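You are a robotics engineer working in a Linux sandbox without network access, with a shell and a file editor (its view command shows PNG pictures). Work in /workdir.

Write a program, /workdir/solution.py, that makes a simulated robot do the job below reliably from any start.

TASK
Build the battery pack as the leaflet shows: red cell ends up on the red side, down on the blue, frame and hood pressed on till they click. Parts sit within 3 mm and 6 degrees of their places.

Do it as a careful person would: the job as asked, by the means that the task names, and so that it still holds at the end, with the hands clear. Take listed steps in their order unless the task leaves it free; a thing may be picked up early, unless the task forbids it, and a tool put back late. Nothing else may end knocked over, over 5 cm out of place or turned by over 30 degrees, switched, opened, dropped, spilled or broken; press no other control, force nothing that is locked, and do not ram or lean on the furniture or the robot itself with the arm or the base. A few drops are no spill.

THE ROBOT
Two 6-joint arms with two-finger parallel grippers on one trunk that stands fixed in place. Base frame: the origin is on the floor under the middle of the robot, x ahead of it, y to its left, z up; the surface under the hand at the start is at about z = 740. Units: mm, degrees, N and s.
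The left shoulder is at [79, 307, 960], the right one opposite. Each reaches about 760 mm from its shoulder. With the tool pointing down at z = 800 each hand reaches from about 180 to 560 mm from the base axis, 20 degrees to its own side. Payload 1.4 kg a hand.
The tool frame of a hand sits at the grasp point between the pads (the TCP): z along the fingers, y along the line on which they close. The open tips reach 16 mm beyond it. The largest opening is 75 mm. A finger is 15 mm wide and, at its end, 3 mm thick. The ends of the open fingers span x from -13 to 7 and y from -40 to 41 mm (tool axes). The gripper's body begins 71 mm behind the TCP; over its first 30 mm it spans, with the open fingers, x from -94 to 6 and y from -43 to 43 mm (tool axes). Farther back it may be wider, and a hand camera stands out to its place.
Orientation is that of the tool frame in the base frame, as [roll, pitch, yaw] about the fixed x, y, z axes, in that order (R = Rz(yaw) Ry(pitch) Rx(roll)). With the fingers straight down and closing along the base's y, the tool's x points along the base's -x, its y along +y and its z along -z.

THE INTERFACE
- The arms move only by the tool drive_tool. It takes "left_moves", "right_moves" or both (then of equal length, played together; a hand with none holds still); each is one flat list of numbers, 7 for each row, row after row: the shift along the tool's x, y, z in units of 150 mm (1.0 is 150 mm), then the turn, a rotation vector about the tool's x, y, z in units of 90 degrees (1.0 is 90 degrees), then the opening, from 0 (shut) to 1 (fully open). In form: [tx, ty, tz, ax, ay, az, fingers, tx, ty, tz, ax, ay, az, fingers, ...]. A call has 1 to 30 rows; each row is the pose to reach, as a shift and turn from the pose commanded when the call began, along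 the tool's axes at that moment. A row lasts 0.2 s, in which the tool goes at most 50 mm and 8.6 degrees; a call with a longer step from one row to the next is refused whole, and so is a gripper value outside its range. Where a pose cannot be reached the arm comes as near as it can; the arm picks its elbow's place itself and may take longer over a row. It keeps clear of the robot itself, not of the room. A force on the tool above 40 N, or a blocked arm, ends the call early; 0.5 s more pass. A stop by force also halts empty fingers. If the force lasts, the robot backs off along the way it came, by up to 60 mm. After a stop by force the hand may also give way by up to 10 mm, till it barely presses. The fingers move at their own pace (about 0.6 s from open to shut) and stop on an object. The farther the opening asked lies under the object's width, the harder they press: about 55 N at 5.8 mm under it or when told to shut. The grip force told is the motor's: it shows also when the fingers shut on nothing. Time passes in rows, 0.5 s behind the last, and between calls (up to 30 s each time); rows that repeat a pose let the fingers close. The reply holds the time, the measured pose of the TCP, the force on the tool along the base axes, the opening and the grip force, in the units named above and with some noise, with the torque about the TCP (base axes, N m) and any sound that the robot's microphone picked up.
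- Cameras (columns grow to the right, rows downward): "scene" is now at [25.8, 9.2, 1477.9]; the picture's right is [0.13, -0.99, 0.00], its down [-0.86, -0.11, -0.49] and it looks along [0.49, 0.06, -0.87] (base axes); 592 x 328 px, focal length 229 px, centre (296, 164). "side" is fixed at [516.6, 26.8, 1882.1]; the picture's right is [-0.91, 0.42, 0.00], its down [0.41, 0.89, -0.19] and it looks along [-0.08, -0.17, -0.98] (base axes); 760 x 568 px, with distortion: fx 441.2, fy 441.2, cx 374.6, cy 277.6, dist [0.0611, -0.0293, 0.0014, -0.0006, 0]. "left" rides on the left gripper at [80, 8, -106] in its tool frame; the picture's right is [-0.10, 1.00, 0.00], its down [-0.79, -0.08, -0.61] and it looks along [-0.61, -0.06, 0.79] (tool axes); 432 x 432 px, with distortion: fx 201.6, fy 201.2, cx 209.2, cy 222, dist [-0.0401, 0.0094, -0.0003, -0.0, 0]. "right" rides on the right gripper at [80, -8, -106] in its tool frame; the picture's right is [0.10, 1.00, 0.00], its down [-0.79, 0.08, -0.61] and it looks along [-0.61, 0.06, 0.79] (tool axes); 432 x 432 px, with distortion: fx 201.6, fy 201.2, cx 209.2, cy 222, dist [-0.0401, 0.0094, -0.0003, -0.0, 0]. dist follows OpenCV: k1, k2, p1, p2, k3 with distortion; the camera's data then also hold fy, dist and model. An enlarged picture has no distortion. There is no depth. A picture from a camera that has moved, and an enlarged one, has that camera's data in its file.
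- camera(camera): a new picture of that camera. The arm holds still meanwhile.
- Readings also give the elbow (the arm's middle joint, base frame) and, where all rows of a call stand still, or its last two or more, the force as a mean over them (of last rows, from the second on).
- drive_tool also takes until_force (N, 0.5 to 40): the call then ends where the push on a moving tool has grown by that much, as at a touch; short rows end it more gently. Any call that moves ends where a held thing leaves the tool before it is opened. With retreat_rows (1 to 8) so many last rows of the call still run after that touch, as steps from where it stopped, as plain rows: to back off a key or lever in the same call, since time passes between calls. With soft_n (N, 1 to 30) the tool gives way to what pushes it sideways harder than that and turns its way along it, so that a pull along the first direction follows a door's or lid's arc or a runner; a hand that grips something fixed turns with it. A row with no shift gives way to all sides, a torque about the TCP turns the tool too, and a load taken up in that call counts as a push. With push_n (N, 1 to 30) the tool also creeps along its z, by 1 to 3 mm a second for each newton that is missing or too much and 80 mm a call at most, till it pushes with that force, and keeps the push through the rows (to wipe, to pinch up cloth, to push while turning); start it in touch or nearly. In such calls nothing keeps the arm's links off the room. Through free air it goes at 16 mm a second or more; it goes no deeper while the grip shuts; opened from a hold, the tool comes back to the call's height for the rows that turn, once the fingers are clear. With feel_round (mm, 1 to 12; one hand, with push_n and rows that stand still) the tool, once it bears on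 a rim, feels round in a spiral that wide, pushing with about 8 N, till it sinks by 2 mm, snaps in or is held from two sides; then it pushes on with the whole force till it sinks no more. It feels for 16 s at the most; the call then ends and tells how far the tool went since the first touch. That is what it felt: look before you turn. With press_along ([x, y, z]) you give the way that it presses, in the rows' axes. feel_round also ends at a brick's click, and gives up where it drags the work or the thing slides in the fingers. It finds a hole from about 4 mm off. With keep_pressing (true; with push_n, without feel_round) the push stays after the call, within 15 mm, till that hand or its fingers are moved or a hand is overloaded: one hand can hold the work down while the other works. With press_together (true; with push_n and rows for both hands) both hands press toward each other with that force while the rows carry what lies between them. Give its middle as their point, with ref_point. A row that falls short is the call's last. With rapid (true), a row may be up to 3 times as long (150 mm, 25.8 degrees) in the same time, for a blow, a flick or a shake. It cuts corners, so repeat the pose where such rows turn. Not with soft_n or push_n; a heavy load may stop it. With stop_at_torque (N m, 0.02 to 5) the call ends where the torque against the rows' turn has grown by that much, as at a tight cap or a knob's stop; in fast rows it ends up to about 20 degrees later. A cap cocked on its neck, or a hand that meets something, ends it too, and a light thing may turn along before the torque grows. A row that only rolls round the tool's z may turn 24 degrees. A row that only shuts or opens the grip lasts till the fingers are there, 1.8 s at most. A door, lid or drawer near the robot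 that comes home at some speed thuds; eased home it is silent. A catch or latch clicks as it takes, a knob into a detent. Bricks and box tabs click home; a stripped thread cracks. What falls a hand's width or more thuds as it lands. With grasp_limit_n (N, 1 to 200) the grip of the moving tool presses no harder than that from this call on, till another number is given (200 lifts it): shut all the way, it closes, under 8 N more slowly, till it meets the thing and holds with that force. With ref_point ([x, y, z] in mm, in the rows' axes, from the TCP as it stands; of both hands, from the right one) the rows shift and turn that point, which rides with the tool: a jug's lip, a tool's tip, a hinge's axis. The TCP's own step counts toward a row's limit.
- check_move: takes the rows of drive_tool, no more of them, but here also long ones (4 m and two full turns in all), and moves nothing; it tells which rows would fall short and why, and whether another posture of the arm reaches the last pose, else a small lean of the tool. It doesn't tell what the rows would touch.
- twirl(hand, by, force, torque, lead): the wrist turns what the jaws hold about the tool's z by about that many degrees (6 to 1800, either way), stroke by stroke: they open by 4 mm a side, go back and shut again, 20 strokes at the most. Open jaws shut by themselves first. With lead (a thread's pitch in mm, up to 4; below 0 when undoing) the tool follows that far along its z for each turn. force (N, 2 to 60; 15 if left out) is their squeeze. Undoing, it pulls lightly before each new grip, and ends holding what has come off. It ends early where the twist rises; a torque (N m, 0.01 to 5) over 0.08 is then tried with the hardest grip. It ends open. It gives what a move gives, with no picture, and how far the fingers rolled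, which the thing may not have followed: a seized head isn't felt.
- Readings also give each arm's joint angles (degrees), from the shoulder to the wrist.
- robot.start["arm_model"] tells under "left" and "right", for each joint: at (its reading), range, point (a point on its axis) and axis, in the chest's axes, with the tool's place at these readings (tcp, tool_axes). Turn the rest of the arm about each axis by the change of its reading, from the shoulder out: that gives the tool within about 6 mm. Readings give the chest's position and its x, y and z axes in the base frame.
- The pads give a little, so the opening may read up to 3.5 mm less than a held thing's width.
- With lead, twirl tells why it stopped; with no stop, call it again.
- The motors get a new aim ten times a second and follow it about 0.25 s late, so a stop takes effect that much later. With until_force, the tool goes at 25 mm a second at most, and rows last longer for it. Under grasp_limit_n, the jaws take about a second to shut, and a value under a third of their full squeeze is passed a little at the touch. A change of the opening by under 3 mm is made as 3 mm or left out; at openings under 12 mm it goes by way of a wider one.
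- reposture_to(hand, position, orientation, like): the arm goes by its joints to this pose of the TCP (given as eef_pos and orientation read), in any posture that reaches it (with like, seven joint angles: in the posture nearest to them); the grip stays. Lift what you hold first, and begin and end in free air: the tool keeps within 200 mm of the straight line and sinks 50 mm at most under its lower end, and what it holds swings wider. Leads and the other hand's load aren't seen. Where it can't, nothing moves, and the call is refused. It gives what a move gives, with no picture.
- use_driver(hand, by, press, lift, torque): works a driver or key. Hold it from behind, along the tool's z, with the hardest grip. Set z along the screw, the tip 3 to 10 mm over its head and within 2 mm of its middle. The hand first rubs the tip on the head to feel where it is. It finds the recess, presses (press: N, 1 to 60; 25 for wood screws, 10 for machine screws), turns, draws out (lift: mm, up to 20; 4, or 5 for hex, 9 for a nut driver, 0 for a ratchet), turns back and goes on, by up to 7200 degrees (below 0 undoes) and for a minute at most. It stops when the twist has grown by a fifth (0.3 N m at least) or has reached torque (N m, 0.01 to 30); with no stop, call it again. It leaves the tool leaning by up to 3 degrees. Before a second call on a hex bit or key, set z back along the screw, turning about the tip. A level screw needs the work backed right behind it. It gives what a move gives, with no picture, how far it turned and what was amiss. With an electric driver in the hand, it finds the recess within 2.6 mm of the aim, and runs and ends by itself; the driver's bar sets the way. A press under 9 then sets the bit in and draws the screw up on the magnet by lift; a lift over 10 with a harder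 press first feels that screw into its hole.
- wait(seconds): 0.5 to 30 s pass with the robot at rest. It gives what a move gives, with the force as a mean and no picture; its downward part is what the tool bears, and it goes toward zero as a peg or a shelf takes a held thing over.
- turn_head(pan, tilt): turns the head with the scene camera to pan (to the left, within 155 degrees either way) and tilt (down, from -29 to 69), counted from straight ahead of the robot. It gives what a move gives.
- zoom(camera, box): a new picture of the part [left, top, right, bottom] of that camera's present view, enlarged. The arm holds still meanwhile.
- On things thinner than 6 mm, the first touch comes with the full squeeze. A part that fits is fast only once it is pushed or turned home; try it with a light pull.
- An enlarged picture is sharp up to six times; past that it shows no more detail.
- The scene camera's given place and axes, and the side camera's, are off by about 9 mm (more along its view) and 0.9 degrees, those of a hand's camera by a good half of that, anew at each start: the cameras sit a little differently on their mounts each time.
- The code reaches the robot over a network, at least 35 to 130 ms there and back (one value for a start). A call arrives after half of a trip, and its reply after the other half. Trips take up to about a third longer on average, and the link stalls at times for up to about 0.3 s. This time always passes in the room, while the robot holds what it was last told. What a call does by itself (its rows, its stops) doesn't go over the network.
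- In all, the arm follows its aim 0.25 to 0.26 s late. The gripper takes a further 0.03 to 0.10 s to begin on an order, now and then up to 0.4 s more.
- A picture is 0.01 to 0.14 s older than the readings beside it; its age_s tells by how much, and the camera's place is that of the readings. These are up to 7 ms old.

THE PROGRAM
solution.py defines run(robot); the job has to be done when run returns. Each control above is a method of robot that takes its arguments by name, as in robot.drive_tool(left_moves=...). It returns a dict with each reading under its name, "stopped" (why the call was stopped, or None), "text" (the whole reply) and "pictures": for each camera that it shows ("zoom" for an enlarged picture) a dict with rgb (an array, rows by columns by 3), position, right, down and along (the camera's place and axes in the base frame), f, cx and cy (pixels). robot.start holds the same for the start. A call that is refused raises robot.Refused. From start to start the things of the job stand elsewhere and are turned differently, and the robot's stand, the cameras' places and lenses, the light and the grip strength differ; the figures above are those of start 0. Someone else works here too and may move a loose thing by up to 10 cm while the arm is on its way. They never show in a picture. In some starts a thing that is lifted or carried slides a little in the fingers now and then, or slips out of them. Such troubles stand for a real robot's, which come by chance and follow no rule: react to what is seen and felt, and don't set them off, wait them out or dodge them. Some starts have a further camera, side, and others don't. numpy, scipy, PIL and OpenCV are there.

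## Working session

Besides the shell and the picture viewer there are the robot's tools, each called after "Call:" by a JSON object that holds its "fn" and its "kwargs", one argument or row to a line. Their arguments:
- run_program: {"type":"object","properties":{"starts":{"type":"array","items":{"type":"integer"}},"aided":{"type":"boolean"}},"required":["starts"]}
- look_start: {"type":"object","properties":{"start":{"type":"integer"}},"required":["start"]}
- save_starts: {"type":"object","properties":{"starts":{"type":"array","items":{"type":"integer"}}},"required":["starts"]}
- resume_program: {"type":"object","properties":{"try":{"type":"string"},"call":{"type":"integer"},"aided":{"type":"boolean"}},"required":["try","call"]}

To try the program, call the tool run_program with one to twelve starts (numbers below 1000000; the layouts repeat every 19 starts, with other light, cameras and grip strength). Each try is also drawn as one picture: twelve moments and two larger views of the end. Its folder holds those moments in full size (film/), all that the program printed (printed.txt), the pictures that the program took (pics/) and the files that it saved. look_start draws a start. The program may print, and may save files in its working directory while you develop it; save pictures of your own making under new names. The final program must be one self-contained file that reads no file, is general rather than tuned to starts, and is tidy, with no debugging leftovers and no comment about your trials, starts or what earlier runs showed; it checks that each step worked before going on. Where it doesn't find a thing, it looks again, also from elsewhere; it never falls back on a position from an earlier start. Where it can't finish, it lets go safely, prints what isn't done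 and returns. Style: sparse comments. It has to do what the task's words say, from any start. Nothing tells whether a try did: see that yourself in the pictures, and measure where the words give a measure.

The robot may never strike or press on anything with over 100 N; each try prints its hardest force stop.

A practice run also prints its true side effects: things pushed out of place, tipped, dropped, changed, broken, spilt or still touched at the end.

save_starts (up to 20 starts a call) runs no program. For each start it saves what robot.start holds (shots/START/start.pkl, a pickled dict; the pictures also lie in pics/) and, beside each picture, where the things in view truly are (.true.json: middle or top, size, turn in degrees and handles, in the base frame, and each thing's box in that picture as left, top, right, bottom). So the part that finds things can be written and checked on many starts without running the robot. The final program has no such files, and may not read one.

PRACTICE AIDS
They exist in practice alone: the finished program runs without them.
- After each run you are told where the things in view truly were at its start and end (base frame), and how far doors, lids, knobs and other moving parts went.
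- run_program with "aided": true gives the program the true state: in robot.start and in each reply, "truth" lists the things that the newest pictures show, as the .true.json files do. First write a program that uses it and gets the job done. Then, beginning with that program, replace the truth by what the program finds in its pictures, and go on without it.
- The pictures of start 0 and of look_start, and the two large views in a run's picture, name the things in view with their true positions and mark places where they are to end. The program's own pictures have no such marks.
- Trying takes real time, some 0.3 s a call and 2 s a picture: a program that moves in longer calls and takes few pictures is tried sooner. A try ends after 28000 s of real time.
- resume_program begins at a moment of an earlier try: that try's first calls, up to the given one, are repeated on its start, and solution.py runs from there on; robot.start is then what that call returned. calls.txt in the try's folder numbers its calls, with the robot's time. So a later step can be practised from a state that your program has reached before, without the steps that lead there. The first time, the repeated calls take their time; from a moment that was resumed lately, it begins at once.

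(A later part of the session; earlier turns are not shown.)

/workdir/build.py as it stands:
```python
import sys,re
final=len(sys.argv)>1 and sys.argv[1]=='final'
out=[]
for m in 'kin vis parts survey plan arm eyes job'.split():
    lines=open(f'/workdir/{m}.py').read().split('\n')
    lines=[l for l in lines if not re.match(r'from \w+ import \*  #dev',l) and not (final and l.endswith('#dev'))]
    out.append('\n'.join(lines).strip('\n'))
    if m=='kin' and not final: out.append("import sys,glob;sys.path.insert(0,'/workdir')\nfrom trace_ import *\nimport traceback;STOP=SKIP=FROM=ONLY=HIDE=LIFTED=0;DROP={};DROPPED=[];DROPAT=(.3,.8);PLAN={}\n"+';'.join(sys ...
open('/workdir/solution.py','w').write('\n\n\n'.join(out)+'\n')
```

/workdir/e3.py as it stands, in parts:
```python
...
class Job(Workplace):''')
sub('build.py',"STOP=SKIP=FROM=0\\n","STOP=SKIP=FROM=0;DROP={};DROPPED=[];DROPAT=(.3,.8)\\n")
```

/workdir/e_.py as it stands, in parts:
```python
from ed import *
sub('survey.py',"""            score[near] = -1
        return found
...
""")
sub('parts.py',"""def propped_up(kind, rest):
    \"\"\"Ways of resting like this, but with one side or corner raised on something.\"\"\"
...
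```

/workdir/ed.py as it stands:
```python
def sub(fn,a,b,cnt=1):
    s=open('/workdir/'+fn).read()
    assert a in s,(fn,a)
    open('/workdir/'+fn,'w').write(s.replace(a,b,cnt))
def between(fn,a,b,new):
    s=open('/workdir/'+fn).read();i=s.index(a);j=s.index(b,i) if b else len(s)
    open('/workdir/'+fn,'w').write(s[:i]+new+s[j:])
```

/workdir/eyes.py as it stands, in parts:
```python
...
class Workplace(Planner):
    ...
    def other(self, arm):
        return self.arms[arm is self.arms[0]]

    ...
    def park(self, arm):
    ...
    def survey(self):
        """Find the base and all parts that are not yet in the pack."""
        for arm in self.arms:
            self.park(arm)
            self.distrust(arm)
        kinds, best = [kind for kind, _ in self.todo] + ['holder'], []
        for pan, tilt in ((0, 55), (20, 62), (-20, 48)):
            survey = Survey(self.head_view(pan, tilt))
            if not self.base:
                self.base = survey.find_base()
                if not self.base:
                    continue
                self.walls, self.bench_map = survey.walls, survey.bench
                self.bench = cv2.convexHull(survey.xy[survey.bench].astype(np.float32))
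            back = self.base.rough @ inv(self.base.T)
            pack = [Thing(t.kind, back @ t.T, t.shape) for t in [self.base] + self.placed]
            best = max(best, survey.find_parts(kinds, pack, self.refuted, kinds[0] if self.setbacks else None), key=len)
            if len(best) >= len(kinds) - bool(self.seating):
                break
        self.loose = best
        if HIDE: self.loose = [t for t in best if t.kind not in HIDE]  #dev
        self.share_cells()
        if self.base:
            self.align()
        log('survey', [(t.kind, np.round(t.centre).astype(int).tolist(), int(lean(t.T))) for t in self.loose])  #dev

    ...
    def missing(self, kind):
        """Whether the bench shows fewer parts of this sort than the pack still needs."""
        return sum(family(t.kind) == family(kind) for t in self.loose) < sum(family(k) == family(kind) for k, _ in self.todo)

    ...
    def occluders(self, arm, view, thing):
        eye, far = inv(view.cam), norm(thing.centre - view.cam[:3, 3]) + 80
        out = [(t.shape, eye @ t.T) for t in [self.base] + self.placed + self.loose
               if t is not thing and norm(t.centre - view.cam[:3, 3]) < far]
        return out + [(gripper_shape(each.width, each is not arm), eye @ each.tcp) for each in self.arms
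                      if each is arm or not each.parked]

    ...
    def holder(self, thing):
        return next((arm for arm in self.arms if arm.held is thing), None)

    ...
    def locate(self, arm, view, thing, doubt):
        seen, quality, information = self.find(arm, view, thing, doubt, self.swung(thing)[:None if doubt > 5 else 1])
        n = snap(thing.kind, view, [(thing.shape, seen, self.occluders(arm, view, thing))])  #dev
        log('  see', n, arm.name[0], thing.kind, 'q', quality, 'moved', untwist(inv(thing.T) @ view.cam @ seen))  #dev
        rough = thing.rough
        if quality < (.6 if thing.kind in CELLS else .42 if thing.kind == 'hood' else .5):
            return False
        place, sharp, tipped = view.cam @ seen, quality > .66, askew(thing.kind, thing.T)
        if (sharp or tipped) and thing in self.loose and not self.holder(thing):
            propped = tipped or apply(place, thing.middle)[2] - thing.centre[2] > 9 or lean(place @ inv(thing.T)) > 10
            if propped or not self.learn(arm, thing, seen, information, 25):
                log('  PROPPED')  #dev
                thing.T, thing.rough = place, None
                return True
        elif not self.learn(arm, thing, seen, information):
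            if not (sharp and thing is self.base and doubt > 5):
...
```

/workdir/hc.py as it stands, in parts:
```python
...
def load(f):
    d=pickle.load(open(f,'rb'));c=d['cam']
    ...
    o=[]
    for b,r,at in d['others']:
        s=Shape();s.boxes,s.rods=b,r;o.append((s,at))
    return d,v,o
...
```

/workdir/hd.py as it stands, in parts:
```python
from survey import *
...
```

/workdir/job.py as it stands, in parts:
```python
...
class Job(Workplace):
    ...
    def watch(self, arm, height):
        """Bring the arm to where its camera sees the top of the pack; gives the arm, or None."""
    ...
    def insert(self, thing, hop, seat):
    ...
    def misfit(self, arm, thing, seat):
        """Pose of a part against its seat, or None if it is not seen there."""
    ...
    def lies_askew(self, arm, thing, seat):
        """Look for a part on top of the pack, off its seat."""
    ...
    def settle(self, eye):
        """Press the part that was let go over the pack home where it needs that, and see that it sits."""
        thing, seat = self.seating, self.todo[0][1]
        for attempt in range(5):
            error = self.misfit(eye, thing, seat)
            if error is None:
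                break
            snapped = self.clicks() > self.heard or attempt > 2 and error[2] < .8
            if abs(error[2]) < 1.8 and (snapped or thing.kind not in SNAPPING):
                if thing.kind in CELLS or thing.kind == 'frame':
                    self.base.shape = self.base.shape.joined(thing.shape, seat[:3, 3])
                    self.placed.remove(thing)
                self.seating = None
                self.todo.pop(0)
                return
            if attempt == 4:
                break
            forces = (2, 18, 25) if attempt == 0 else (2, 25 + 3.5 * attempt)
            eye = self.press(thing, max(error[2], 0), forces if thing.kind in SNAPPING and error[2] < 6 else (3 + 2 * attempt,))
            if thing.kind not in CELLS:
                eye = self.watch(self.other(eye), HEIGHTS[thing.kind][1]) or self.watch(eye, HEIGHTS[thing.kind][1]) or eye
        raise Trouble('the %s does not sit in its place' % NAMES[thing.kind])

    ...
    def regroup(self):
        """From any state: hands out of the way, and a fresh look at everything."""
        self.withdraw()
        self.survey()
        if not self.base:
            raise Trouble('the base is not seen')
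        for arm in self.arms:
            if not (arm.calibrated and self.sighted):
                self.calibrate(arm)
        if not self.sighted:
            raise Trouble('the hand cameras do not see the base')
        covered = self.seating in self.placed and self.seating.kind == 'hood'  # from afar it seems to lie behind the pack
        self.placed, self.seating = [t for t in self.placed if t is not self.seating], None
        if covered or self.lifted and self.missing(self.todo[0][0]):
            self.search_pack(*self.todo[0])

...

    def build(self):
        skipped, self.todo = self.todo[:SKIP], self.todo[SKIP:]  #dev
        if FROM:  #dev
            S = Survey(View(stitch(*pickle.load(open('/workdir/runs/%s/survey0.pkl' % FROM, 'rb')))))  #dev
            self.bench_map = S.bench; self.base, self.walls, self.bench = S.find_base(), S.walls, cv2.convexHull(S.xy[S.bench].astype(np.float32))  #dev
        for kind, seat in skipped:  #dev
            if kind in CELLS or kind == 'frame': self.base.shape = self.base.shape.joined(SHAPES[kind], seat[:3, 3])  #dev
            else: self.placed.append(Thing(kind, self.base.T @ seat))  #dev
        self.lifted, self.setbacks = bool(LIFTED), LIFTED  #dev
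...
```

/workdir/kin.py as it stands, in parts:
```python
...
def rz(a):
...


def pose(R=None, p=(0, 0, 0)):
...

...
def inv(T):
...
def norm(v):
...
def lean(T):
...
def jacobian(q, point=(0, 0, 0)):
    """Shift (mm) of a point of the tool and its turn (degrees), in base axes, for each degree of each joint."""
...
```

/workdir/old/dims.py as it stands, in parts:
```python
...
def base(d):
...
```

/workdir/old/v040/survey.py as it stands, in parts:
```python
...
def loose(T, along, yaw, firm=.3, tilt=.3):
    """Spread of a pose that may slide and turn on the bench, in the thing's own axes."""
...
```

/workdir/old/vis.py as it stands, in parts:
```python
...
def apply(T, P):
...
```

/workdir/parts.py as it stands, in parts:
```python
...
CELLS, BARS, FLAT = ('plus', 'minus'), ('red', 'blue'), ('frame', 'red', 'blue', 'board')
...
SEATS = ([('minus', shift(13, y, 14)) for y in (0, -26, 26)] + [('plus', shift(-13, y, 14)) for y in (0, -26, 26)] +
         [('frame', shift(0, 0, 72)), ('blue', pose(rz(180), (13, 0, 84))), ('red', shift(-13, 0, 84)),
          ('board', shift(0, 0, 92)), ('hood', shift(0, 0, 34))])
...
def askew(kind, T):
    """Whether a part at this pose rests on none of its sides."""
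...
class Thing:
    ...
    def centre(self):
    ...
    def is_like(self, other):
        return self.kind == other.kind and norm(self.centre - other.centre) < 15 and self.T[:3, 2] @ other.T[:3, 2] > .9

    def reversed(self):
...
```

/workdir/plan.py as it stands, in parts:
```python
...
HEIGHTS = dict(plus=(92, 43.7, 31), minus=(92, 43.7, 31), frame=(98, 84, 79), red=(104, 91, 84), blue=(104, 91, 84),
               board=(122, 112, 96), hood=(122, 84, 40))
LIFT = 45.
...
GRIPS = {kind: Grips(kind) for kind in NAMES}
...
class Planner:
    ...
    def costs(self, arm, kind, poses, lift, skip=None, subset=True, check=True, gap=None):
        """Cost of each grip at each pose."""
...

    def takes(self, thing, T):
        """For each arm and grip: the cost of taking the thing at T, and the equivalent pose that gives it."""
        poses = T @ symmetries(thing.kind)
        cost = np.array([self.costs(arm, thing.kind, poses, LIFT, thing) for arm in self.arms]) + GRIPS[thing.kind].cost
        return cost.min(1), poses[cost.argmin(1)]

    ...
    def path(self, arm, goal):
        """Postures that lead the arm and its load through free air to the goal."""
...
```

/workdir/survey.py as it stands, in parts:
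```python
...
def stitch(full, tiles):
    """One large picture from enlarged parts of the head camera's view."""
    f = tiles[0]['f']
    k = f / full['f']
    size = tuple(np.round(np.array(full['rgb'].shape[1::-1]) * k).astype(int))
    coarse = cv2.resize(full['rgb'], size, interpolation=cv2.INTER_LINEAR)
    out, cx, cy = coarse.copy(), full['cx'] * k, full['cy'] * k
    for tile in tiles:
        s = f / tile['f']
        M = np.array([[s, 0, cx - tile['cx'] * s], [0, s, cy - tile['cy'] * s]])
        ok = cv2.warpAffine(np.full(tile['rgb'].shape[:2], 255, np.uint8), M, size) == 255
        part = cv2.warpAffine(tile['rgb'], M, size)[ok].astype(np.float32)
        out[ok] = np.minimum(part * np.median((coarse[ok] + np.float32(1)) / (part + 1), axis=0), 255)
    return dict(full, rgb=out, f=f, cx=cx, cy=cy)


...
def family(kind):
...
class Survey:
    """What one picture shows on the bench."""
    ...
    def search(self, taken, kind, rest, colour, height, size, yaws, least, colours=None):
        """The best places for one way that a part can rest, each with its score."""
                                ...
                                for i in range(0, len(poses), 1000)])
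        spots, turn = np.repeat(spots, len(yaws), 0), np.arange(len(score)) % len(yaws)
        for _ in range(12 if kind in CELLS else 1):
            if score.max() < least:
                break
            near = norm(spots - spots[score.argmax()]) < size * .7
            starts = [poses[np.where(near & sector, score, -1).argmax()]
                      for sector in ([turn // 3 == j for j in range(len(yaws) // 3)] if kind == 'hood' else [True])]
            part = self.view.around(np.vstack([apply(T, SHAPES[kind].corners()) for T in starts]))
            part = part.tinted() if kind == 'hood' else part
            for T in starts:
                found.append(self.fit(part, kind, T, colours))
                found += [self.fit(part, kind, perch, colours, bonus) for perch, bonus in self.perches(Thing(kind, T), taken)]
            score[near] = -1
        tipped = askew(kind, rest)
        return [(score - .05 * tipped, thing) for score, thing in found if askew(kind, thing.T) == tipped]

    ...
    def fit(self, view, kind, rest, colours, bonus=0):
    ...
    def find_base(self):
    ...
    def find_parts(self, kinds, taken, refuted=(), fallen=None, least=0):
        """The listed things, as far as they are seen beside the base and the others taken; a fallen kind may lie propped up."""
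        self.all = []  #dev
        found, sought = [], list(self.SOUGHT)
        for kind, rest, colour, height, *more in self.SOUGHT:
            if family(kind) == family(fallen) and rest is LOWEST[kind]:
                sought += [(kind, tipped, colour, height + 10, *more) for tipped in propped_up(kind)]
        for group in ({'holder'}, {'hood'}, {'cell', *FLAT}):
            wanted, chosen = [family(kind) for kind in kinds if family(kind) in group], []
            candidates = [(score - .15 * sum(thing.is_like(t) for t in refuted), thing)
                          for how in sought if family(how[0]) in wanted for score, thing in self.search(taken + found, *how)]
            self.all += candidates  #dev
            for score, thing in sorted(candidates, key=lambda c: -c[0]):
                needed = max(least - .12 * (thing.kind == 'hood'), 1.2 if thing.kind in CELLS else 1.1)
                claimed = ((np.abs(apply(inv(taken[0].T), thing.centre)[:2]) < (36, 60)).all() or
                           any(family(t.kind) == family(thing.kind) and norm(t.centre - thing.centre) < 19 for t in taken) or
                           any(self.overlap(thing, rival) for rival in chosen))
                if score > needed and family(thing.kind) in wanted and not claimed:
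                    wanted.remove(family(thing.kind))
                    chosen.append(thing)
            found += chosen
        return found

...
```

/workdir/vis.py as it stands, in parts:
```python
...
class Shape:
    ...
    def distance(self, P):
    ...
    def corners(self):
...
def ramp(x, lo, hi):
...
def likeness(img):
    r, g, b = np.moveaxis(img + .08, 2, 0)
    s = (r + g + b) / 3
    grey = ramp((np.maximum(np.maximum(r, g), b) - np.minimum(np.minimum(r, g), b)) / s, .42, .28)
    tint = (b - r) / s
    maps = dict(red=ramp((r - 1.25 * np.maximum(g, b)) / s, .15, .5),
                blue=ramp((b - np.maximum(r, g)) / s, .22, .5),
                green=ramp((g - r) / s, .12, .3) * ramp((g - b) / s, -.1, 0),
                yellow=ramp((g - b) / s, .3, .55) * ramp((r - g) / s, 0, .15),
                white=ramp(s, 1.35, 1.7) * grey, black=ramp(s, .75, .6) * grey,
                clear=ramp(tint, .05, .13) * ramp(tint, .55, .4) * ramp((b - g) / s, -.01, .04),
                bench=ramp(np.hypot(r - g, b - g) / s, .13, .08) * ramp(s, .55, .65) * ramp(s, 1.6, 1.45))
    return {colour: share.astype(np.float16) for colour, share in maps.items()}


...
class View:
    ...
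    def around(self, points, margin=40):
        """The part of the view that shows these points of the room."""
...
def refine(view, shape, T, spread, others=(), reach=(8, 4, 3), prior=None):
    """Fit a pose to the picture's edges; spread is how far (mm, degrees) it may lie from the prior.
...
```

```bash
cd /workdir; cat > lag2.py <<'E'
import sys,glob,numpy as np
from kin import *
np.set_printoptions(precision=1,suppress=True,linewidth=170)
P=np.array([.3,.5,.5,.6,.35,.3])
for l in open('runs/%s/log.txt'%sys.argv[1]):
    if l.startswith(('TAKE','INSERT','PRESS','TROUBLE')): print(l[:30].strip())
    if l.startswith('    LAG'):
        r=np.array([float(x) for x in l.split()[1:]])
        if r[0]!=int(sys.argv[2]): continue
        q,sg,lag,dq=r[1:7],r[7:13],r[13:19],r[19:25]
        if np.abs(dq).max()<float(sys.argv[3]): continue
        c=lag-sg*P;e=jacobian(q)@c
        print('  q',q[1:4],'c',c,'xyz',rz(-q[0])@e[:3],'rot',rz(-q[0])@e[3:],int(r[25]),int(r[26]))
E
python3 lag2.py 067_start246 -1 3 | grep -B1 "  q" | head -70
```

```text
  q [ 12.8 105.3  73.6] c [-0.1 -0.  -0.2  0.5 -0.2  0.3] xyz [-0.7  0.4  1.6] rot [ 0.1  0.2 -0.4] 1 0
  q [39.2 51.9 73.1] c [ 0.  -0.2  0.7  0.4  0.5 -0.1] xyz [-4.2 -1.6 -2.1] rot [-0.6  0.9 -0. ] 1 0
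  q [44.6 54.7 53.9] c [-0.1  0.1 -0.9  0.1  0.   0. ] xyz [ 2.8 -0.7  4.1] rot [-0.  -0.7 -0.1] 1 0
  q [47.5 56.5 47.8] c [ 0.1  0.2 -0.9  0.8  0.1  0.1] xyz [0.3 0.9 2.7] rot [-0.1  0.1 -0. ] 1 0
TAKE minus left final q [  4.2
  q [-10.4  80.1  74.4] c [ 0.2  0.4 -0.8 -0.1 -0.2 -0. ] xyz [3.  1.4 2.9] rot [ 0.1 -0.6  0.3] 1 0
--
INSERT frame q [-22.84  47.64
  q [40.7 62.4 38.6] c [-0.1  0.1  0.1  0.3  0.4  0.3] xyz [-1.3 -1.6 -2.4] rot [-0.2  0.7 -0.5] 1 0
PRESS frame left [-25.22  56.4
  q [-10.   79.5  74.5] c [ 0.4  0.2 -0.1 -0.5  0.1  0. ] xyz [2.5 2.  0.6] rot [-0.  -0.4  0.4] 1 0
  q [35.6 67.3 40.2] c [-0.1  0.6 -0.1 -0.   0.1  0.2] xyz [ 0.8 -1.3 -4.3] rot [-0.   0.6 -0.4] 1 0
TAKE blue left stage q [-25.36
  q [-9.9 79.8 74.1] c [ 0.5  0.1 -0.4 -0.2  0.3  0.3] xyz [1.7 2.  2. ] rot [-0.1 -0.5  0.1] 1 0
--
INSERT blue q [-23.63  52.85
  q [36.8 59.4 47.2] c [-0.3  0.9 -1.2  1.1 -0.1  0.4] xyz [ 0.3 -2.1 -2.5] rot [ 0.2  0.9 -0.5] 1 0
TAKE red right final q [ -0.2
  q [55.2 69.4 53.7] c [ 0.1  0.3 -0.2 -1.1 -0.5  0.6] xyz [ 3.6  2.4 -0.5] rot [ 0.5 -0.5 -0.2] 1 0
  q [57.4 71.1 49.2] c [-0.3  0.1 -0.1 -0.3 -0.3  0.5] xyz [ 1.4 -1.6 -0.1] rot [ 0.3  0.1 -0.6] 1 0
  q [59.3 72.3 45.5] c [-0.1  0.4 -0.2 -0.4 -0.1  0.6] xyz [ 0.9 -1.  -2.5] rot [ 0.1  0.3 -0.5] 1 0
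  q [55.2 70.5 51.7] c [ 0.2 -0.1 -1.   0.2 -0.3  0.5] xyz [4.3 2.  5.3] rot [ 0.3 -0.6 -0.1] 0 1
INSERT red q [35.41 63.39 48.8
  q [62.3 48.2 16.2] c [ 0.2  0.9 -1.3  0.7  0.2  0.5] xyz [ 1.3  2.5 -3.1] rot [ 0.3  0.3 -0.2] 1 1
TROUBLE something is in the wa
  q [60.6 48.1 17.6] c [-0.1  0.7 -2.   0.6  0.2  0.2] xyz [ 4.  -1.3  4.6] rot [ 0.  -0.6 -0.4] 0 0
  q [-10.3  79.2  75. ] c [-0.2  0.   0.  -0.2 -0.1  0.1] xyz [ 0.8 -0.6  0.2] rot [ 0.1 -0.2 -0.2] 1 0
--
TAKE board right rake q [ 39.6
  q [ 34.1 114.1  -8.6] c [-0.  -0.1  0.   0.4  0.3 -0.1] xyz [-0.9 -0.9  0. ] rot [-0.3  0.3 -0.1] 1 0
  q [ 37.1 115.9 -13.4] c [ 0.   0.2 -0.2  0.1  0.1 -0.3] xyz [ 0.1 -0.3 -1.3] rot [-0.3  0.1  0.2] 1 0
  q [ 34.9 126.9 -22.7] c [ 0.2 -0.6 -0.3  0.1 -0.8  0.2] xyz [3.3 3.5 5.6] rot [ 0.7 -0.7  0.6] 0 0
  q [ 27.2 125.5 -14.2] c [ 0.  -0.3  0.1 -0.1  0.1  0.1] xyz [0.8 0.2 2.1] rot [ 0.  -0.3 -0.1] 0 0
  q [-10.8  78.7  74.8] c [ 0.1  0.2  0.2 -0.1 -0.3  0.2] xyz [ 0.9  1.9 -1.4] rot [0.4 0.2 0.2] 1 0
--
INSERT board q [-27.58  51.26
  q [36.  59.8 46.4] c [-0.1  0.6 -0.8  0.8 -0.   0.1] xyz [ 0.1 -0.5 -2. ] rot [ 0.1  0.7 -0.1] 1 0
  q [51.  53.  60.6] c [-0.1  0.1  0.4 -0.6 -0.1 -0.3] xyz [ 0.6 -0.6 -2.4] rot [ 0.  -0.1  0.2] 1 0
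TAKE hood right tow q [ -6.09
  q [ 48.4 122.1 -60.8] c [ 0.1  0.2  0.  -0.1  0.1  0.1] xyz [-0.5  0.7 -1.7] rot [ 0.1  0.1 -0. ] 1 0
  q [ 52.5 121.8 -64.4] c [-0.   0.2 -0.   0.   0.1  0.3] xyz [-0.4 -0.8 -1.6] rot [ 0.3  0.1 -0.2] 1 0
  q [ 57.3 120.2 -67.8] c [ 0.3  0.2 -0.1  0.5 -0.2 -0.1] xyz [-0.4  3.7 -3.3] rot [-0.   0.6  0.5] 1 0
  q [ 60.2 112.9 -63.8] c [-0.2  0.3  0.  -0.  -0.2  0.1] xyz [-0.9 -1.1 -2.6] rot [ 0.1  0.2 -0. ] 1 0
  q [ 52.  115.5 -61.1] c [-0.  -0.4 -0.5  0.2 -0.3 -0.1] xyz [3.4 0.8 6.2] rot [ 0.  -0.7  0.3] 0 1
  q [ 45.9 133.  -66.2] c [-0.1 -0.3 -0.4  0.6 -0.5  0. ] xyz [1.4 0.2 2.5] rot [ 0.2 -0.1  0.4] 1 1
  q [ 52.6 130.5 -71.1] c [-0.   0.2  0.1  0.5 -0.1 -0. ] xyz [-1.9  0.  -2.8] rot [0.  0.7 0.1] 0 1
  q [ 56.3 129.2 -72.9] c [ 0.3 -0.   0.1  0.1 -0.2  0.5] xyz [-1.5  2.5  0.2] rot [0.4 0.4 0.3] 0 0
  q [ 54.5 130.3 -70.9] c [-0.  -0.2 -0.2 -0.5 -0.1  0.2] xyz [ 2.3 -0.1  3.5] rot [ 0.2 -0.7 -0. ] 0 0
  q [ 47.3 132.8 -66.3] c [-0.3 -0.2 -0.4  0.1 -0.5 -0.1] xyz [ 2.3 -1.1  3.3] rot [ 0.1 -0.6  0.2] 0 0
  q [-9.8 79.5 74.3] c [-0.2 -0.1  0.1 -0.  -0.3 -0.2] xyz [-0.3  0.1 -0.2] rot [0.2 0.  0.2] 1 0
  q [ 23.5 104.1  37. ] c [ 0.1  0.2 -0.3  0.4  0.5 -0.3] xyz [ 0.  -1.2 -0.2] rot [-0.6  0.2  0.2] 1 0
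TAKE hood right final q [-9.27
  q [57.  54.3 66. ] c [ 0.   0.3  0.2 -0.1 -0.1 -0.1] xyz [-1.3  0.4 -2.9] rot [0.1 0.4 0.1] 1 0
  q [59.  56.4 62.3] c [-0.3 -0.1  0.1  0.3 -0.2 -0.2] xyz [-1.3 -1.8  0.7] rot [ 0.2  0.3 -0. ] 1 0
  q [59.6 59.5 58.2] c [ 0.1  0.8 -1.1  0.9  0.3  0.1] xyz [-0.2 -0.3 -2.2] rot [-0.3  0.6 -0.1] 1 0
  q [56.5 56.  65.3] c [ 0.1 -0.4 -0.2 -0.1  0.3 -0.1] xyz [ 2.3 -0.5  4.2] rot [-0.3 -0.7  0.1] 0 1
INSERT hood q [ 42.51  61.33
  q [ 56.6  77.2 -49.4] c [ 0.2  0.2 -0.4  0.1  0.2  0.2] xyz [ 0.9  1.7 -0.3] rot [ 0.2 -0.2 -0.1] 1 1
  q [ 67.   76.4 -59.1] c [-0.2  0.2  0.2  0.2  0.  -0. ] xyz [-1.5 -2.  -4.7] rot [-0.   0.7 -0.2] 0 1
  q [ 61.5  76.6 -56.5] c [-0.1 -0.6 -0.2 -0.2 -0.2 -0. ] xyz [ 1.1 -1.   9.7] rot [-0.1 -1.1  0.1] 0 0
PRESS hood left [-25.64  50.96
  q [-11.   79.8  74.9] c [ 0.2  0.1 -0.2 -0.4  0.1 -0.3] xyz [1.9 0.4 1.4] rot [-0.2 -0.5  0.3] 1 0
  q [35.8 67.  40.7] c [ 0.2  0.3 -0.6  0.6  0.   0.3] xyz [-0.3  1.6 -0. ] rot [ 0.2  0.5 -0.1] 1 0
  q [-10.   79.7  73.9] c [ 0.2 -0.5  0.2 -0.2 -0.2  0.1] xyz [-1.1  1.7  2. ] rot [ 0.3 -0.6  0.2] 1 0
```

```bash
cd /workdir; cat > lag3.py <<'E'
import sys,glob,re,numpy as np
from kin import *
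np.set_printoptions(precision=2,suppress=True,linewidth=170)
rows=[]
for d in sorted(sum([glob.glob('runs/%s_*'%r) for r in sys.argv[1:]],[])):
    L=open(d+'/log.txt').read().split('\n');ph=''
    for i,l in enumerate(L):
        if l.startswith(('TAKE','INSERT','PRESS')): ph=' '.join(l.split()[:2])
        if l.startswith('    LAG') and L[i-2].startswith('   servo'):
            r=np.array([float(x) for x in l.split()[1:]])
            err=np.array(re.search(r'err \[(.*?)\]',L[i-1])[1].split(),float)
            rows.append((d,i,ph,r[1:7],r[7:13],r[13:19],r[19:25],err,(jacobian(r[1:7])@err)[:3]))
Q,SG,LG,DQ,E,X=[np.array([r[k] for r in rows]) for k in range(3,9)]
print(len(rows))
for lo,hi in ((0,45),(45,55),(55,65),(65,80),(80,110),(110,180)):
    m=(Q[:,2]>=lo)&(Q[:,2]<hi)
    print(lo,hi,m.sum(),'|err|p90',np.percentile(abs(E[m]),90,axis=0),'z',np.percentile(X[m,2],[1,10,50,90,99]),'xy p90 %.2f'%np.percentile(norm(X[m,:2]),90))
    for j in (1,2,3):
        s=''
        for w in (-1,0,1):
            k=m&(np.sign(DQ[:,j])==w)
            if k.sum()>5: s+=' | %2d n%4d lag %s err %s'%(w,k.sum(),np.percentile(LG[k,j],[10,50,90]),np.percentile(E[k,j],[10,50,90]))
        print('   J%d'%(j+1),s)
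for k in np.argsort(X[:,2])[:14]: print(rows[k][0][5:],rows[k][1],rows[k][2],'q',Q[k,1:4].round(),'dq',DQ[k,1:4],'err',E[k,1:4],'lag',LG[k,1:4],X[k,2].round(1))
E
python3 lag3.py 053 064 065 066 067
```

```text
4452
0 45 166 |err|p90 [0.09 0.6  1.27 0.93 0.34 0.24] z [-7.93 -3.91 -0.44  2.53  9.92] xy p90 2.39
   J2  | -1 n  41 lag [-1.23 -0.88 -0.54] err [-0.31  0.26  0.69] |  0 n  52 lag [-0.7  -0.14  0.68] err [-0.29 -0.01  0.37] |  1 n  73 lag [0.11 0.73 1.09] err [-0.46 -0.05  0.44]
   J3  | -1 n  61 lag [-1.12 -0.13  1.01] err [-1.28 -0.12  0.81] |  0 n  35 lag [-1.07 -0.2   0.63] err [-0.7   0.14  0.87] |  1 n  70 lag [-0.74 -0.01  0.69] err [-0.47  0.27  0.96]
   J4  | -1 n  27 lag [-0.69 -0.18  0.34] err [-0.78 -0.26  0.12] |  0 n 137 lag [-0.63  0.    0.71] err [-0.66 -0.05  0.62]
45 55 237 |err|p90 [0.1  0.36 0.81 0.65 0.23 0.23] z [-5.92 -3.97 -0.13  2.59  5.25] xy p90 1.76
   J2  | -1 n  44 lag [-1.3  -0.96 -0.6 ] err [-0.11  0.21  0.47] |  0 n  72 lag [-0.78  0.35  0.81] err [-0.16  0.02  0.21] |  1 n 121 lag [0.61 0.87 1.12] err [-0.36 -0.08  0.17]
   J3  | -1 n  80 lag [-0.89 -0.26  0.29] err [-0.74 -0.12  0.39] |  0 n  58 lag [-0.57 -0.18  0.29] err [-0.3   0.15  0.55] |  1 n  99 lag [-0.52  0.07  0.72] err [-0.35  0.18  0.81]
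   J4  | -1 n  48 lag [-0.84 -0.32  0.14] err [-0.51 -0.01  0.48] |  0 n 180 lag [-0.41  0.01  0.57] err [-0.57 -0.04  0.41] |  1 n   9 lag [-0.31  0.39  1.94] err [-1.53  0.11  0.57]
55 65 790 |err|p90 [0.12 0.32 0.58 0.53 0.27 0.21] z [-5.55 -2.43  0.35  2.32  4.52] xy p90 1.89
   J2  | -1 n 127 lag [-1.23 -0.95 -0.6 ] err [-0.03  0.18  0.48] |  0 n 170 lag [-0.8   0.56  0.76] err [-0.09  0.02  0.2 ] |  1 n 493 lag [0.62 0.84 1.06] err [-0.27 -0.07  0.13]
   J3  | -1 n 198 lag [-0.78 -0.39  0.01] err [-0.46 -0.05  0.29] |  0 n 139 lag [-0.44 -0.11  0.1 ] err [-0.2   0.04  0.32] |  1 n 453 lag [-0.14  0.29  0.76] err [-0.45  0.    0.48]
   J4  | -1 n 334 lag [-0.91 -0.48  0.01] err [-0.45  0.04  0.5 ] |  0 n 435 lag [-0.28  0.03  0.34] err [-0.38 -0.06  0.23] |  1 n  21 lag [0.32 0.54 0.8 ] err [-0.55 -0.01  0.13]
65 80 1509 |err|p90 [0.11 0.3  0.51 0.51 0.27 0.2 ] z [-4.29 -2.03  0.25  2.3   4.06] xy p90 1.72
   J2  | -1 n 179 lag [-1.23 -1.   -0.77] err [-0.08  0.19  0.41] |  0 n 337 lag [-0.81  0.59  0.77] err [-0.08  0.04  0.19] |  1 n 993 lag [0.62 0.84 1.04] err [-0.3  -0.09  0.11]
   J3  | -1 n 425 lag [-0.77 -0.38 -0.02] err [-0.4   0.01  0.33] |  0 n 358 lag [-0.41 -0.1   0.15] err [-0.13  0.04  0.33] |  1 n 726 lag [-0.12  0.3   0.76] err [-0.45  0.03  0.46]
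   J4  | -1 n 599 lag [-0.97 -0.51 -0.06] err [-0.46  0.03  0.55] |  0 n 883 lag [-0.26  0.01  0.3 ] err [-0.34 -0.05  0.21] |  1 n  27 lag [0.02 0.49 0.85] err [-0.57 -0.07  0.41]
80 110 1011 |err|p90 [0.13 0.27 0.41 0.45 0.28 0.23] z [-3.67 -1.68 -0.17  1.62  3.4 ] xy p90 1.77
   J2  | -1 n  92 lag [-1.16 -0.92 -0.68] err [-0.04  0.19  0.4 ] |  0 n 267 lag [-0.67  0.56  0.74] err [-0.03  0.06  0.21] |  1 n 652 lag [0.55 0.76 0.97] err [-0.24 -0.05  0.18]
   J3  | -1 n 303 lag [-0.69 -0.4  -0.05] err [-0.37  0.02  0.29] |  0 n 171 lag [-0.24 -0.04  0.14] err [-0.09  0.01  0.15] |  1 n 537 lag [-0.05  0.31  0.65] err [-0.3  -0.02  0.33]
   J4  | -1 n 470 lag [-0.92 -0.51 -0.13] err [-0.34  0.07  0.5 ] |  0 n 515 lag [-0.25 -0.03  0.25] err [-0.28 -0.01  0.22] |  1 n  26 lag [0.06 0.4  0.93] err [-0.67 -0.13  0.28]
110 180 739 |err|p90 [0.17 0.27 0.35 0.48 0.33 0.25] z [-2.79 -1.77 -0.46  0.91  2.49] xy p90 2.08
   J2  | -1 n  73 lag [-1.03 -0.79 -0.57] err [-0.23  0.06  0.27] |  0 n 260 lag [-0.31  0.45  0.6 ] err [-0.06  0.06  0.22] |  1 n 406 lag [0.41 0.59 0.79] err [-0.14  0.06  0.26]
   J3  | -1 n 257 lag [-0.6  -0.33 -0.1 ] err [-0.35 -0.03  0.2 ] |  0 n  38 lag [-0.23 -0.08  0.09] err [-0.09  0.02  0.08] |  1 n 444 lag [-0.03  0.28  0.54] err [-0.26 -0.01  0.26]
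   J4  | -1 n 374 lag [-0.98 -0.57 -0.17] err [-0.29  0.14  0.56] |  0 n 354 lag [-0.32 -0.06  0.21] err [-0.24 -0.02  0.26] |  1 n  11 lag [0.13 0.33 0.69] err [-0.29  0.07  0.24]
053_start163 1180 TAKE red q [89. 25. 18.] dq [0.61 0.49 0.  ] err [ 0.85 -0.05  0.15] lag [-0.06  0.04 -0.18] -10.0
067_start250 1272 TAKE hood q [71. 38. 64.] dq [ 0.52  4.   -4.38] err [ 0.63  0.7  -0.43] lag [-0.41 -0.03 -0.06] -8.3
053_start122 61 TAKE minus q [ 67.  61. -14.] dq [-0.66  0.05  0.  ] err [ 0.6  -0.03  0.35] lag [-1.31  0.08 -0.2 ] -8.1
053_start122 55 TAKE minus q [ 67.  61. -15.] dq [-1.25  2.1   0.  ] err [ 0.7  -0.21  0.37] lag [-1.2   0.62 -0.22] -8.0
064_start197 1174 TAKE hood q [60. 58. 63.] dq [ 0.76  2.87 -4.01] err [ 0.6   0.64 -0.43] lag [ 0.32 -0.31  0.1 ] -7.8
067_start246 1094 INSERT red q [63. 51. 13.] dq [-0.47  0.11  0.  ] err [ 0.13  1.55 -1.7 ] lag [-0.5  -1.62  1.74] -7.8
053_start131 903 INSERT blue q [70. 38. 23.] dq [0.26 0.07 0.  ] err [ 0.43  0.67 -0.67] lag [ 0.51 -0.63  0.89] -7.7
066_start198 214 INSERT minus q [73. 32.  7.] dq [-0.54  0.1   0.  ] err [ 0.33  0.64 -0.53] lag [-0.84 -0.62  0.36] -7.3
053_start120 300 INSERT minus q [49. 66. 16.] dq [-0.71  0.33  0.  ] err [ 0.58  0.32 -0.41] lag [-1.21  0.02  0.16] -7.2
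065_start200 55 TAKE minus q [ 51.  89. -24.] dq [-1.09  1.34 -0.  ] err [ 0.73 -0.11 -0.06] lag [-1.23  0.36  0.17] -6.7
066_start199 183 INSERT minus q [50. 59. 28.] dq [-0.55  0.21  0.  ] err [ 0.24  0.72 -0.24] lag [-1.01  0.05  0.03] -6.7
065_start193 1289 TAKE hood q [68. 39. 67.] dq [ 0.42  3.31 -4.19] err [ 0.63  0.33 -0.01] lag [ 0.23 -0.02 -0.42] -6.7
065_start67 558 INSERT plus q [ 68.  57. -14.] dq [-0.75  1.45 -2.24] err [ 0.44 -0.11  0.61] lag [-1.3   0.5  -1.19] -6.6
067_start250 349 TAKE minus q [68. 51. -3.] dq [0.   0.47 0.  ] err [0.11 0.65 0.08] lag [ 0.71 -0.17 -0.18] -6.5
```

```bash
cd /workdir; python3 - <<'E'
from ed import *
sub('vis.py',"yellow=ramp((g - b) / s, .3, .55) * ramp((r - g) / s, 0, .15),","yellow=ramp((np.minimum(r, g) - b) / s, .3, .55) * ramp((r - g) / s, -.25, -.1),")
sub('survey.py','''        out[ok] = np.minimum(part * np.median((coarse[ok] + np.float32(1)) / (part + 1), axis=0), 255)
''','''        gain = np.median((coarse[ok] + np.float32(1)) / (part + 1), axis=0)
        out[ok] = np.clip(part * gain, coarse[ok] * ramp(part, 240, 252), 255)  # a part may be overexposed by itself
''')
sub('survey.py',"needed = max(least - .12 * (thing.kind == 'hood'), 1.2 if thing.kind in CELLS else 1.1)","needed = max(least - .12 * (thing.kind == 'hood'), dict(cell=1.2, holder=.8).get(family(thing.kind), 1.1))")
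sub('eyes.py','''        if quality < (.6 if thing.kind in CELLS else .42 if thing.kind == 'hood' else .5):
''','''        lenient = self.setbacks > 3 and not self.holder(thing)
        if quality < (.6 if thing.kind in CELLS else .42 if thing.kind == 'hood' else .5) - .05 * lenient:
''')
sub('job.py',"if abs(error[2]) < 1.8 and (snapped","if -3 < error[2] < 1.8 and (snapped")
between('job.py',"        covered = self.seating in self.placed","    def build(self):",'''        (kind, seat), released = self.todo[0], self.seating in self.placed
        self.placed, self.seating = [t for t in self.placed if t is not self.seating], None
        # From afar, a hood on the pack seems to lie behind it, and the pack's red side looks like a bar that leans on it.
        doubtful = [t for t in self.loose if released and t.kind == kind and (kind == 'hood' or askew(kind, t.T))]
        self.loose = [t for t in self.loose if t not in doubtful]
        if not ((doubtful or self.lifted and self.missing(kind)) and self.search_pack(kind, seat)):
            self.loose += doubtful

    def search_pack(self, kind, seat):
        """Whether a part that the bench does not show is in its seat, or lies on the pack and has to be taken up again."""
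        thing = self.seating = Thing(kind, self.base.T @ seat)
        self.placed.append(thing)
        for eye in sorted(self.arms, key=lambda arm: -arm.side * self.base.T[1, 3]):
            if self.watch(eye, HEIGHTS[kind][1]):
                error = self.misfit(eye, thing, seat)
                if error is not None and (error[2] < 4 or kind in CELLS or self.setbacks < 2):
                    self.settle(eye)
                    return True
                if self.lies_askew(eye, thing, seat):
                    self.loose.append(thing)
                    break
            thing.T = self.base.T @ seat
            self.park(eye)
        self.placed.remove(thing)
        self.seating = None
        return thing in self.loose

''')
sub('plan.py','''    def takes(self, thing, T):
''','''    def hindrance(self, arm, thing, poses):
        """For each pose of a cell and each grip: what it costs that other cells stand between it and the camera."""
        eyes, middle = (poses[:, None] @ GRIPS[thing.kind].T @ arm.mount)[..., None, :3, 3], apply(poses[0], thing.middle)
        sight = middle + (eyes - middle) * np.linspace(.2, 1, 9)[:, None]
        gaps = [other.shape.distance(apply(inv(other.T), sight)).min(-1) for other in self.loose
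                if other.kind in CELLS and other is not thing]
        return 4 * ramp(np.min(gaps, 0), 20, 8) if gaps else 0

    def takes(self, thing, T):
''')
sub('plan.py','''        cost = np.array([self.costs(arm, thing.kind, poses, LIFT, thing) for arm in self.arms]) + GRIPS[thing.kind].cost
''','''        cost = np.array([self.costs(arm, thing.kind, poses, LIFT, thing) +
                         (self.hindrance(arm, thing, poses) if thing.kind in CELLS else 0) for arm in self.arms])
        cost += GRIPS[thing.kind].cost
''')
E
cat > stress.py <<'E'
from survey import *
import sys,pickle,re
mode=sys.argv[1];R=pickle.load(open('/tmp/bb.pkl','rb'));ref=pickle.load(open('/tmp/sreg_new.pkl','rb'))
rng=np.random.default_rng(1)
def alter(p,k):
    x=p['rgb'].astype(np.float32)
    if mode=='blur': x=cv2.GaussianBlur(x,(0,0),1.5*p['f']/800 if p['f']>400 else .6)
    x=x*k
    if mode in('noise','dark'): x+=rng.normal(0,5 if mode=='noise' else 2,x.shape)
    return dict(p,rgb=np.clip(x,0,255).astype(np.uint8))
seen=set();low={}
for fn in ref:
    s=int(re.search(r'start(\d+)',fn)[1])
    if s%19 in seen: continue
    seen.add(s%19)
    full,tiles=pickle.load(open(fn,'rb'))[:2];b=np.array(R[s][:3])
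    k=dict(bright=170/b[1],dark=55/b[1],warm=np.array([1.16,1,.75])*b[1]/b*1.25,cold=np.array([.85,1,1.])*b[1]/b*1.25).get(mode,1)
    S=Survey(View(stitch(alter(full,k),[alter(t,k) for t in tiles])));base=S.find_base()
    found=S.find_parts([k for k,_ in SEATS]+['holder'],[base])+[base] if base else []
    bad=[k for k,T,c,_ in ref[fn] if not any(t.kind==k and norm(t.centre-c)<8 and (k in CELLS+('frame','holder','hood') or t.T[:3,0]@T[:3,0]>.9) and t.T[:3,2]@T[:3,2]>.9 for t in found)]
    for t in found[:-1]: low[t.kind]=min(low.get(t.kind,9),[x for x,u in S.all if u is t][0])
    if bad or len(S.walls)<2: print(mode,s,'lost',bad,len(found),'walls',len(S.walls),flush=True)
print(mode,len(seen),{k:round(float(v),2) for k,v in low.items()})
E
python3 hd.py runs/067_start251/survey0.pkl 540 311; (python3 stress.py bright > /tmp/s1.txt &  python3 stress.py plain > /tmp/s2.txt; wait); cat /tmp/s1.txt /tmp/s2.txt
```

```text
[('holder', array([555., 320., 751.]), np.float64(1.42), array([0.56, 0.87]))]
[156.57 156.52 132.79] [254.35 193.7   33.82] [1.62 1.24 0.25]
bright 197 lost ['frame'] 12 walls 3
bright 193 lost ['frame'] 12 walls 3
bright 19 {'holder': 1.38, 'hood': 1.31, 'red': 1.63, 'blue': 1.66, 'minus': 1.49, 'board': 1.6, 'plus': 1.36, 'frame': 1.34}
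plain 19 {'holder': 1.37, 'hood': 1.3, 'red': 1.63, 'blue': 1.65, 'board': 1.65, 'minus': 1.5, 'frame': 1.44, 'plus': 1.45}
```

```bash
cd /workdir; (sh -c 'python3 stress.py dark; python3 stress.py warm; python3 stress.py noise' > /tmp/s1.txt &  sh -c 'python3 stress.py cold; python3 stress.py blur' > /tmp/s2.txt; wait); cat /tmp/s1.txt /tmp/s2.txt
```

```text
dark 19 {'holder': 1.37, 'hood': 1.23, 'red': 1.61, 'board': 1.64, 'blue': 1.64, 'minus': 1.5, 'frame': 1.43, 'plus': 1.44}
warm 194 lost ['holder'] 13 walls 3
warm 197 lost ['frame'] 12 walls 3
warm 19 {'holder': 1.35, 'hood': 1.31, 'red': 1.63, 'blue': 1.66, 'board': 1.65, 'minus': 1.5, 'frame': 1.29, 'plus': 1.45}
noise 19 {'holder': 1.37, 'hood': 1.29, 'red': 1.62, 'board': 1.65, 'blue': 1.67, 'minus': 1.51, 'frame': 1.44, 'plus': 1.45}
cold 19 {'holder': 1.39, 'hood': 1.29, 'red': 1.64, 'blue': 1.65, 'board': 1.65, 'minus': 1.48, 'frame': 1.37, 'plus': 1.45}
blur 197 lost ['minus'] 12 walls 3
blur 200 lost ['minus', 'minus'] 11 walls 3
blur 202 lost ['blue'] 13 walls 3
blur 186 lost ['blue'] 13 walls 3
blur 188 lost ['blue'] 13 walls 3
blur 19 {'holder': 1.36, 'hood': 1.26, 'red': 1.52, 'minus': 1.44, 'frame': 1.36, 'blue': 1.45, 'plus': 1.33, 'board': 1.32}
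```

```bash
cd /workdir; cat > dirm.py <<'E'
from survey import *
import sys,pickle,re
R=pickle.load(open('/tmp/bb.pkl','rb'));out={}
for s in list(R)[int(sys.argv[1])::2]:
    S=Survey(View(stitch(*pickle.load(open(R[s][-1],'rb'))[:2])));base=S.find_base()
    if not base: continue
    for t in S.find_parts(['red','blue','board'],[base]):
        sc=[]
        for T in (t.T,t.T@pose(rz(180))):
            part=S.view.around(apply(T,t.shape.corners()));sc.append(S.fit(part,t.kind,T,t.shape)[1].note)
        out.setdefault(t.kind,[]).append((*np.subtract(*sc),s))
for k,v in out.items():
    v=np.array(v);print(k,len(v),'quality diff',np.percentile(v[:,0],[0,5,50]).round(3),'paint diff',np.percentile(v[:,1],[0,5,50]).round(3),'sum',np.sort(v[:,0]+v[:,1])[:4].round(3),v[np.argsort(v[:,0]+v[:,1])[:3],2])
E
(python3 dirm.py 0 > /tmp/s1.txt &  python3 dirm.py 1 > /tmp/s2.txt; wait); cat /tmp/s1.txt /tmp/s2.txt
```

```text
red 81 quality diff [0.007 0.035 0.094] paint diff [0.062 0.078 0.095] sum [0.099 0.11  0.124 0.124] [110.  34.  96.]
board 81 quality diff [-0.003  0.001  0.013] paint diff [0.284 0.301 0.359] sum [0.288 0.29  0.306 0.308] [120. 196. 144.]
blue 81 quality diff [-0.116  0.033  0.111] paint diff [-0.055  0.021  0.048] sum [-0.17   0.032  0.059  0.062] [68. 96. 39.]
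red 80 quality diff [0.014 0.037 0.091] paint diff [0.05  0.075 0.094] sum [0.11  0.113 0.113 0.116] [  1. 163.  53.]
blue 80 quality diff [0.019 0.03  0.111] paint diff [0.005 0.019 0.049] sum [0.037 0.044 0.051 0.056] [ 58. 115.  69.]
board 80 quality diff [-0.005 -0.     0.012] paint diff [0.232 0.281 0.353] sum [0.228 0.244 0.267 0.267] [ 44.   6. 101.]
```

```bash
cd /workdir; ls -d runs/*_start68; for r in runs/*_start68; do grep -n "blue" $r/log.txt | cut -c1-200 | head -12; done; python3 - <<'E'
import pickle
R=pickle.load(open('/tmp/bb.pkl','rb'));print(R[68][-1])
E
grep -l "missed the blue\|missed the red\|blue bus bar is not where" runs/0[3-6]*/printed.txt
```

```text
runs/035_start68
runs/036_start68
runs/037_start68
4:survey [('holder', [488, 188, 751], 0), ('hood', [521, -417, 773], 89), ('board', [504, -62, 749], 0), ('red', [801, -213, 753], 0), ('minus', [516, 139, 779], 0), ('frame', [547, -268, 749], 0), ('
56:survey [('holder', [478, 190, 751], 0), ('hood', [508, -417, 773], 89), ('board', [493, -60, 749], 0), ('red', [787, -214, 753], 0), ('minus', [501, 242, 779], 0), ('minus', [506, 141, 779], 0), ('
70:survey [('holder', [479, 188, 751], 0), ('hood', [508, -415, 773], 89), ('blue', [385, -345, 753], 0), ('board', [493, -61, 749], 0), ('red', [787, -210, 753], 0), ('minus', [506, 140, 779], 0), ('
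84:survey [('holder', [479, 187, 751], 0), ('hood', [507, -414, 773], 89), ('board', [493, -61, 749], 0), ('red', [786, -209, 753], 0), ('minus', [503, 239, 779], 0), ('minus', [507, 139, 779], 0), ('
98:survey [('holder', [479, 187, 751], 0), ('hood', [507, -414, 773], 89), ('board', [493, -61, 749], 0), ('red', [786, -208, 753], 0), ('minus', [503, 239, 779], 0), ('minus', [507, 139, 779], 0), ('
4:survey [('holder', [488, 188, 751], 0), ('hood', [521, -417, 773], 89), ('blue', [396, -347, 753], 0), ('board', [504, -62, 749], 0), ('red', [801, -213, 753], 0), ('frame', [547, -268, 749], 0), ('
4:survey [('holder', [488, 188, 751], 0), ('hood', [521, -417, 773], 89), ('blue', [396, -347, 753], 0), ('board', [504, -62, 749], 0), ('red', [801, -213, 753], 0), ('frame', [547, -268, 749], 0), ('
60:survey [('holder', [479, 190, 751], 0), ('hood', [508, -417, 773], 89), ('blue', [385, -346, 753], 0), ('board', [493, -61, 749], 0), ('red', [745, -302, 753], 0), ('frame', [535, -268, 749], 0), (
102:survey [('holder', [477, 186, 751], 0), ('hood', [509, -413, 773], 89), ('blue', [386, -343, 753], 0), ('board', [493, -61, 749], 0), ('red', [722, -299, 753], 0), ('frame', [535, -265, 749], 0), 
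runs/035_start68/survey0.pkl
runs/035_start57/printed.txt
runs/041_start81/printed.txt
runs/043_start97/printed.txt
runs/053_start130/printed.txt
```

```bash
cd /workdir; python3 - <<'E'
from ed import *
sub('survey.py','''            part = self.view.around(''','''            starts += [starts[0] @ pose(rz(180))] if kind in BARS and lean(rest) < 60 else []
            part = self.view.around(''')
sub('parts.py','''        return self.kind == other.kind and norm(self.centre - other.centre) < 15 and self.T[:3, 2] @ other.T[:3, 2] > .9
''','''        _, along, up = (self.T[:3, :3] * other.T[:3, :3]).sum(0)
        return (self.kind == other.kind and norm(self.centre - other.centre) < 15 and up > .9 and
                (along > 0 or self.kind not in BARS))
''')
sub('eyes.py','''        place, sharp, tipped = view.cam @ seen''','''        if thing.kind in BARS and rough is not None:  # from afar, the stud may have been seen at the wrong end
            log('  turned', refine(view, thing.shape, seen @ pose(rz(180)), np.full(6, 2.), self.occluders(arm, view, thing))[1])  #dev
            if refine(view, thing.shape, seen @ pose(rz(180)), np.full(6, 2.), self.occluders(arm, view, thing))[1] > quality + .03:
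                return False
        place, sharp, tipped = view.cam @ seen''')
sub('eyes.py','''        if HIDE:''','''        if FLIP and not self.refuted: self.loose = [Thing(t.kind, t.T @ pose(rz(180))) if t.kind == self.todo[0][0] else t for t in best]  #dev
        if HIDE:''')
sub('build.py',"STOP=SKIP=","FLIP=STOP=SKIP=")
E
cat > /tmp/t.py <<'E'
import sys;sys.path.insert(0,'/workdir')
from survey import *
import pickle
S=Survey(View(stitch(*pickle.load(open('runs/035_start68/survey0.pkl','rb'))[:2])));b=S.find_base()
f=S.find_parts(['blue','red'],[b])
for s,t in S.all: print(t.kind,round(s,2),t.centre.round(),round(np.degrees(np.arctan2(t.T[1,0],t.T[0,0]))),t in f)
E
python3 /tmp/t.py; grep -o "blue bus bar middle[^;]*" runs/035_start68/*.txt | head -2; cat shots/11/*/*scene*.true.json 2>/dev/null | python3 -c "
import sys,json
d=json.load(sys.stdin);d=d.get('things',d) if isinstance(d,dict) else d
print([(x['name'],x['yaw']) for x in d if 'blue' in x['name']])"
python3 build.py dev "FLIP=1" "STOP=10" "PLAN={68:dict(ONLY=('blue',),FLIP=0),252:dict(ONLY=('blue',)),253:dict(ONLY=('red',)),254:dict(ONLY=('blue',))}"
```

```text
red 1.67 [ 800. -213.  753.] -89 True
red 1.5 [ 800. -213.  753.] 90 False
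blue 1.59 [ 396. -347.  753.] 159 False
blue 1.75 [ 396. -347.  753.] -21 True
red 1.07 [ 788. -201.  750.] 13 False
red 1.01 [ 789. -218.  750.] -114 False
blue 1.04 [ 385. -339.  750.] -94 False
blue 1.18 [ 405. -348.  750.] -16 False
[('blue bus bar', 68.0)]
```

```bash
cd /workdir; python3 - <<'E'
from ed import *
sub('eyes.py',"if FLIP and not self.refuted: self.loose = [Thing(t.kind, t.T @ pose(rz(180))) if t.kind == self.todo[0][0] else t for t in best]","if FLIP and len(self.todo) == 11: self.loose = [Thing(t.kind, t.T @ pose(rz(180))) if t.kind == FLIP else t for t in best]")
E
python3 build.py dev "PLAN={252:dict(FLIP='blue'),253:dict(FLIP='red'),254:dict(FLIP='blue'),255:dict(FLIP='red')}"
```

```text
(no output)
```

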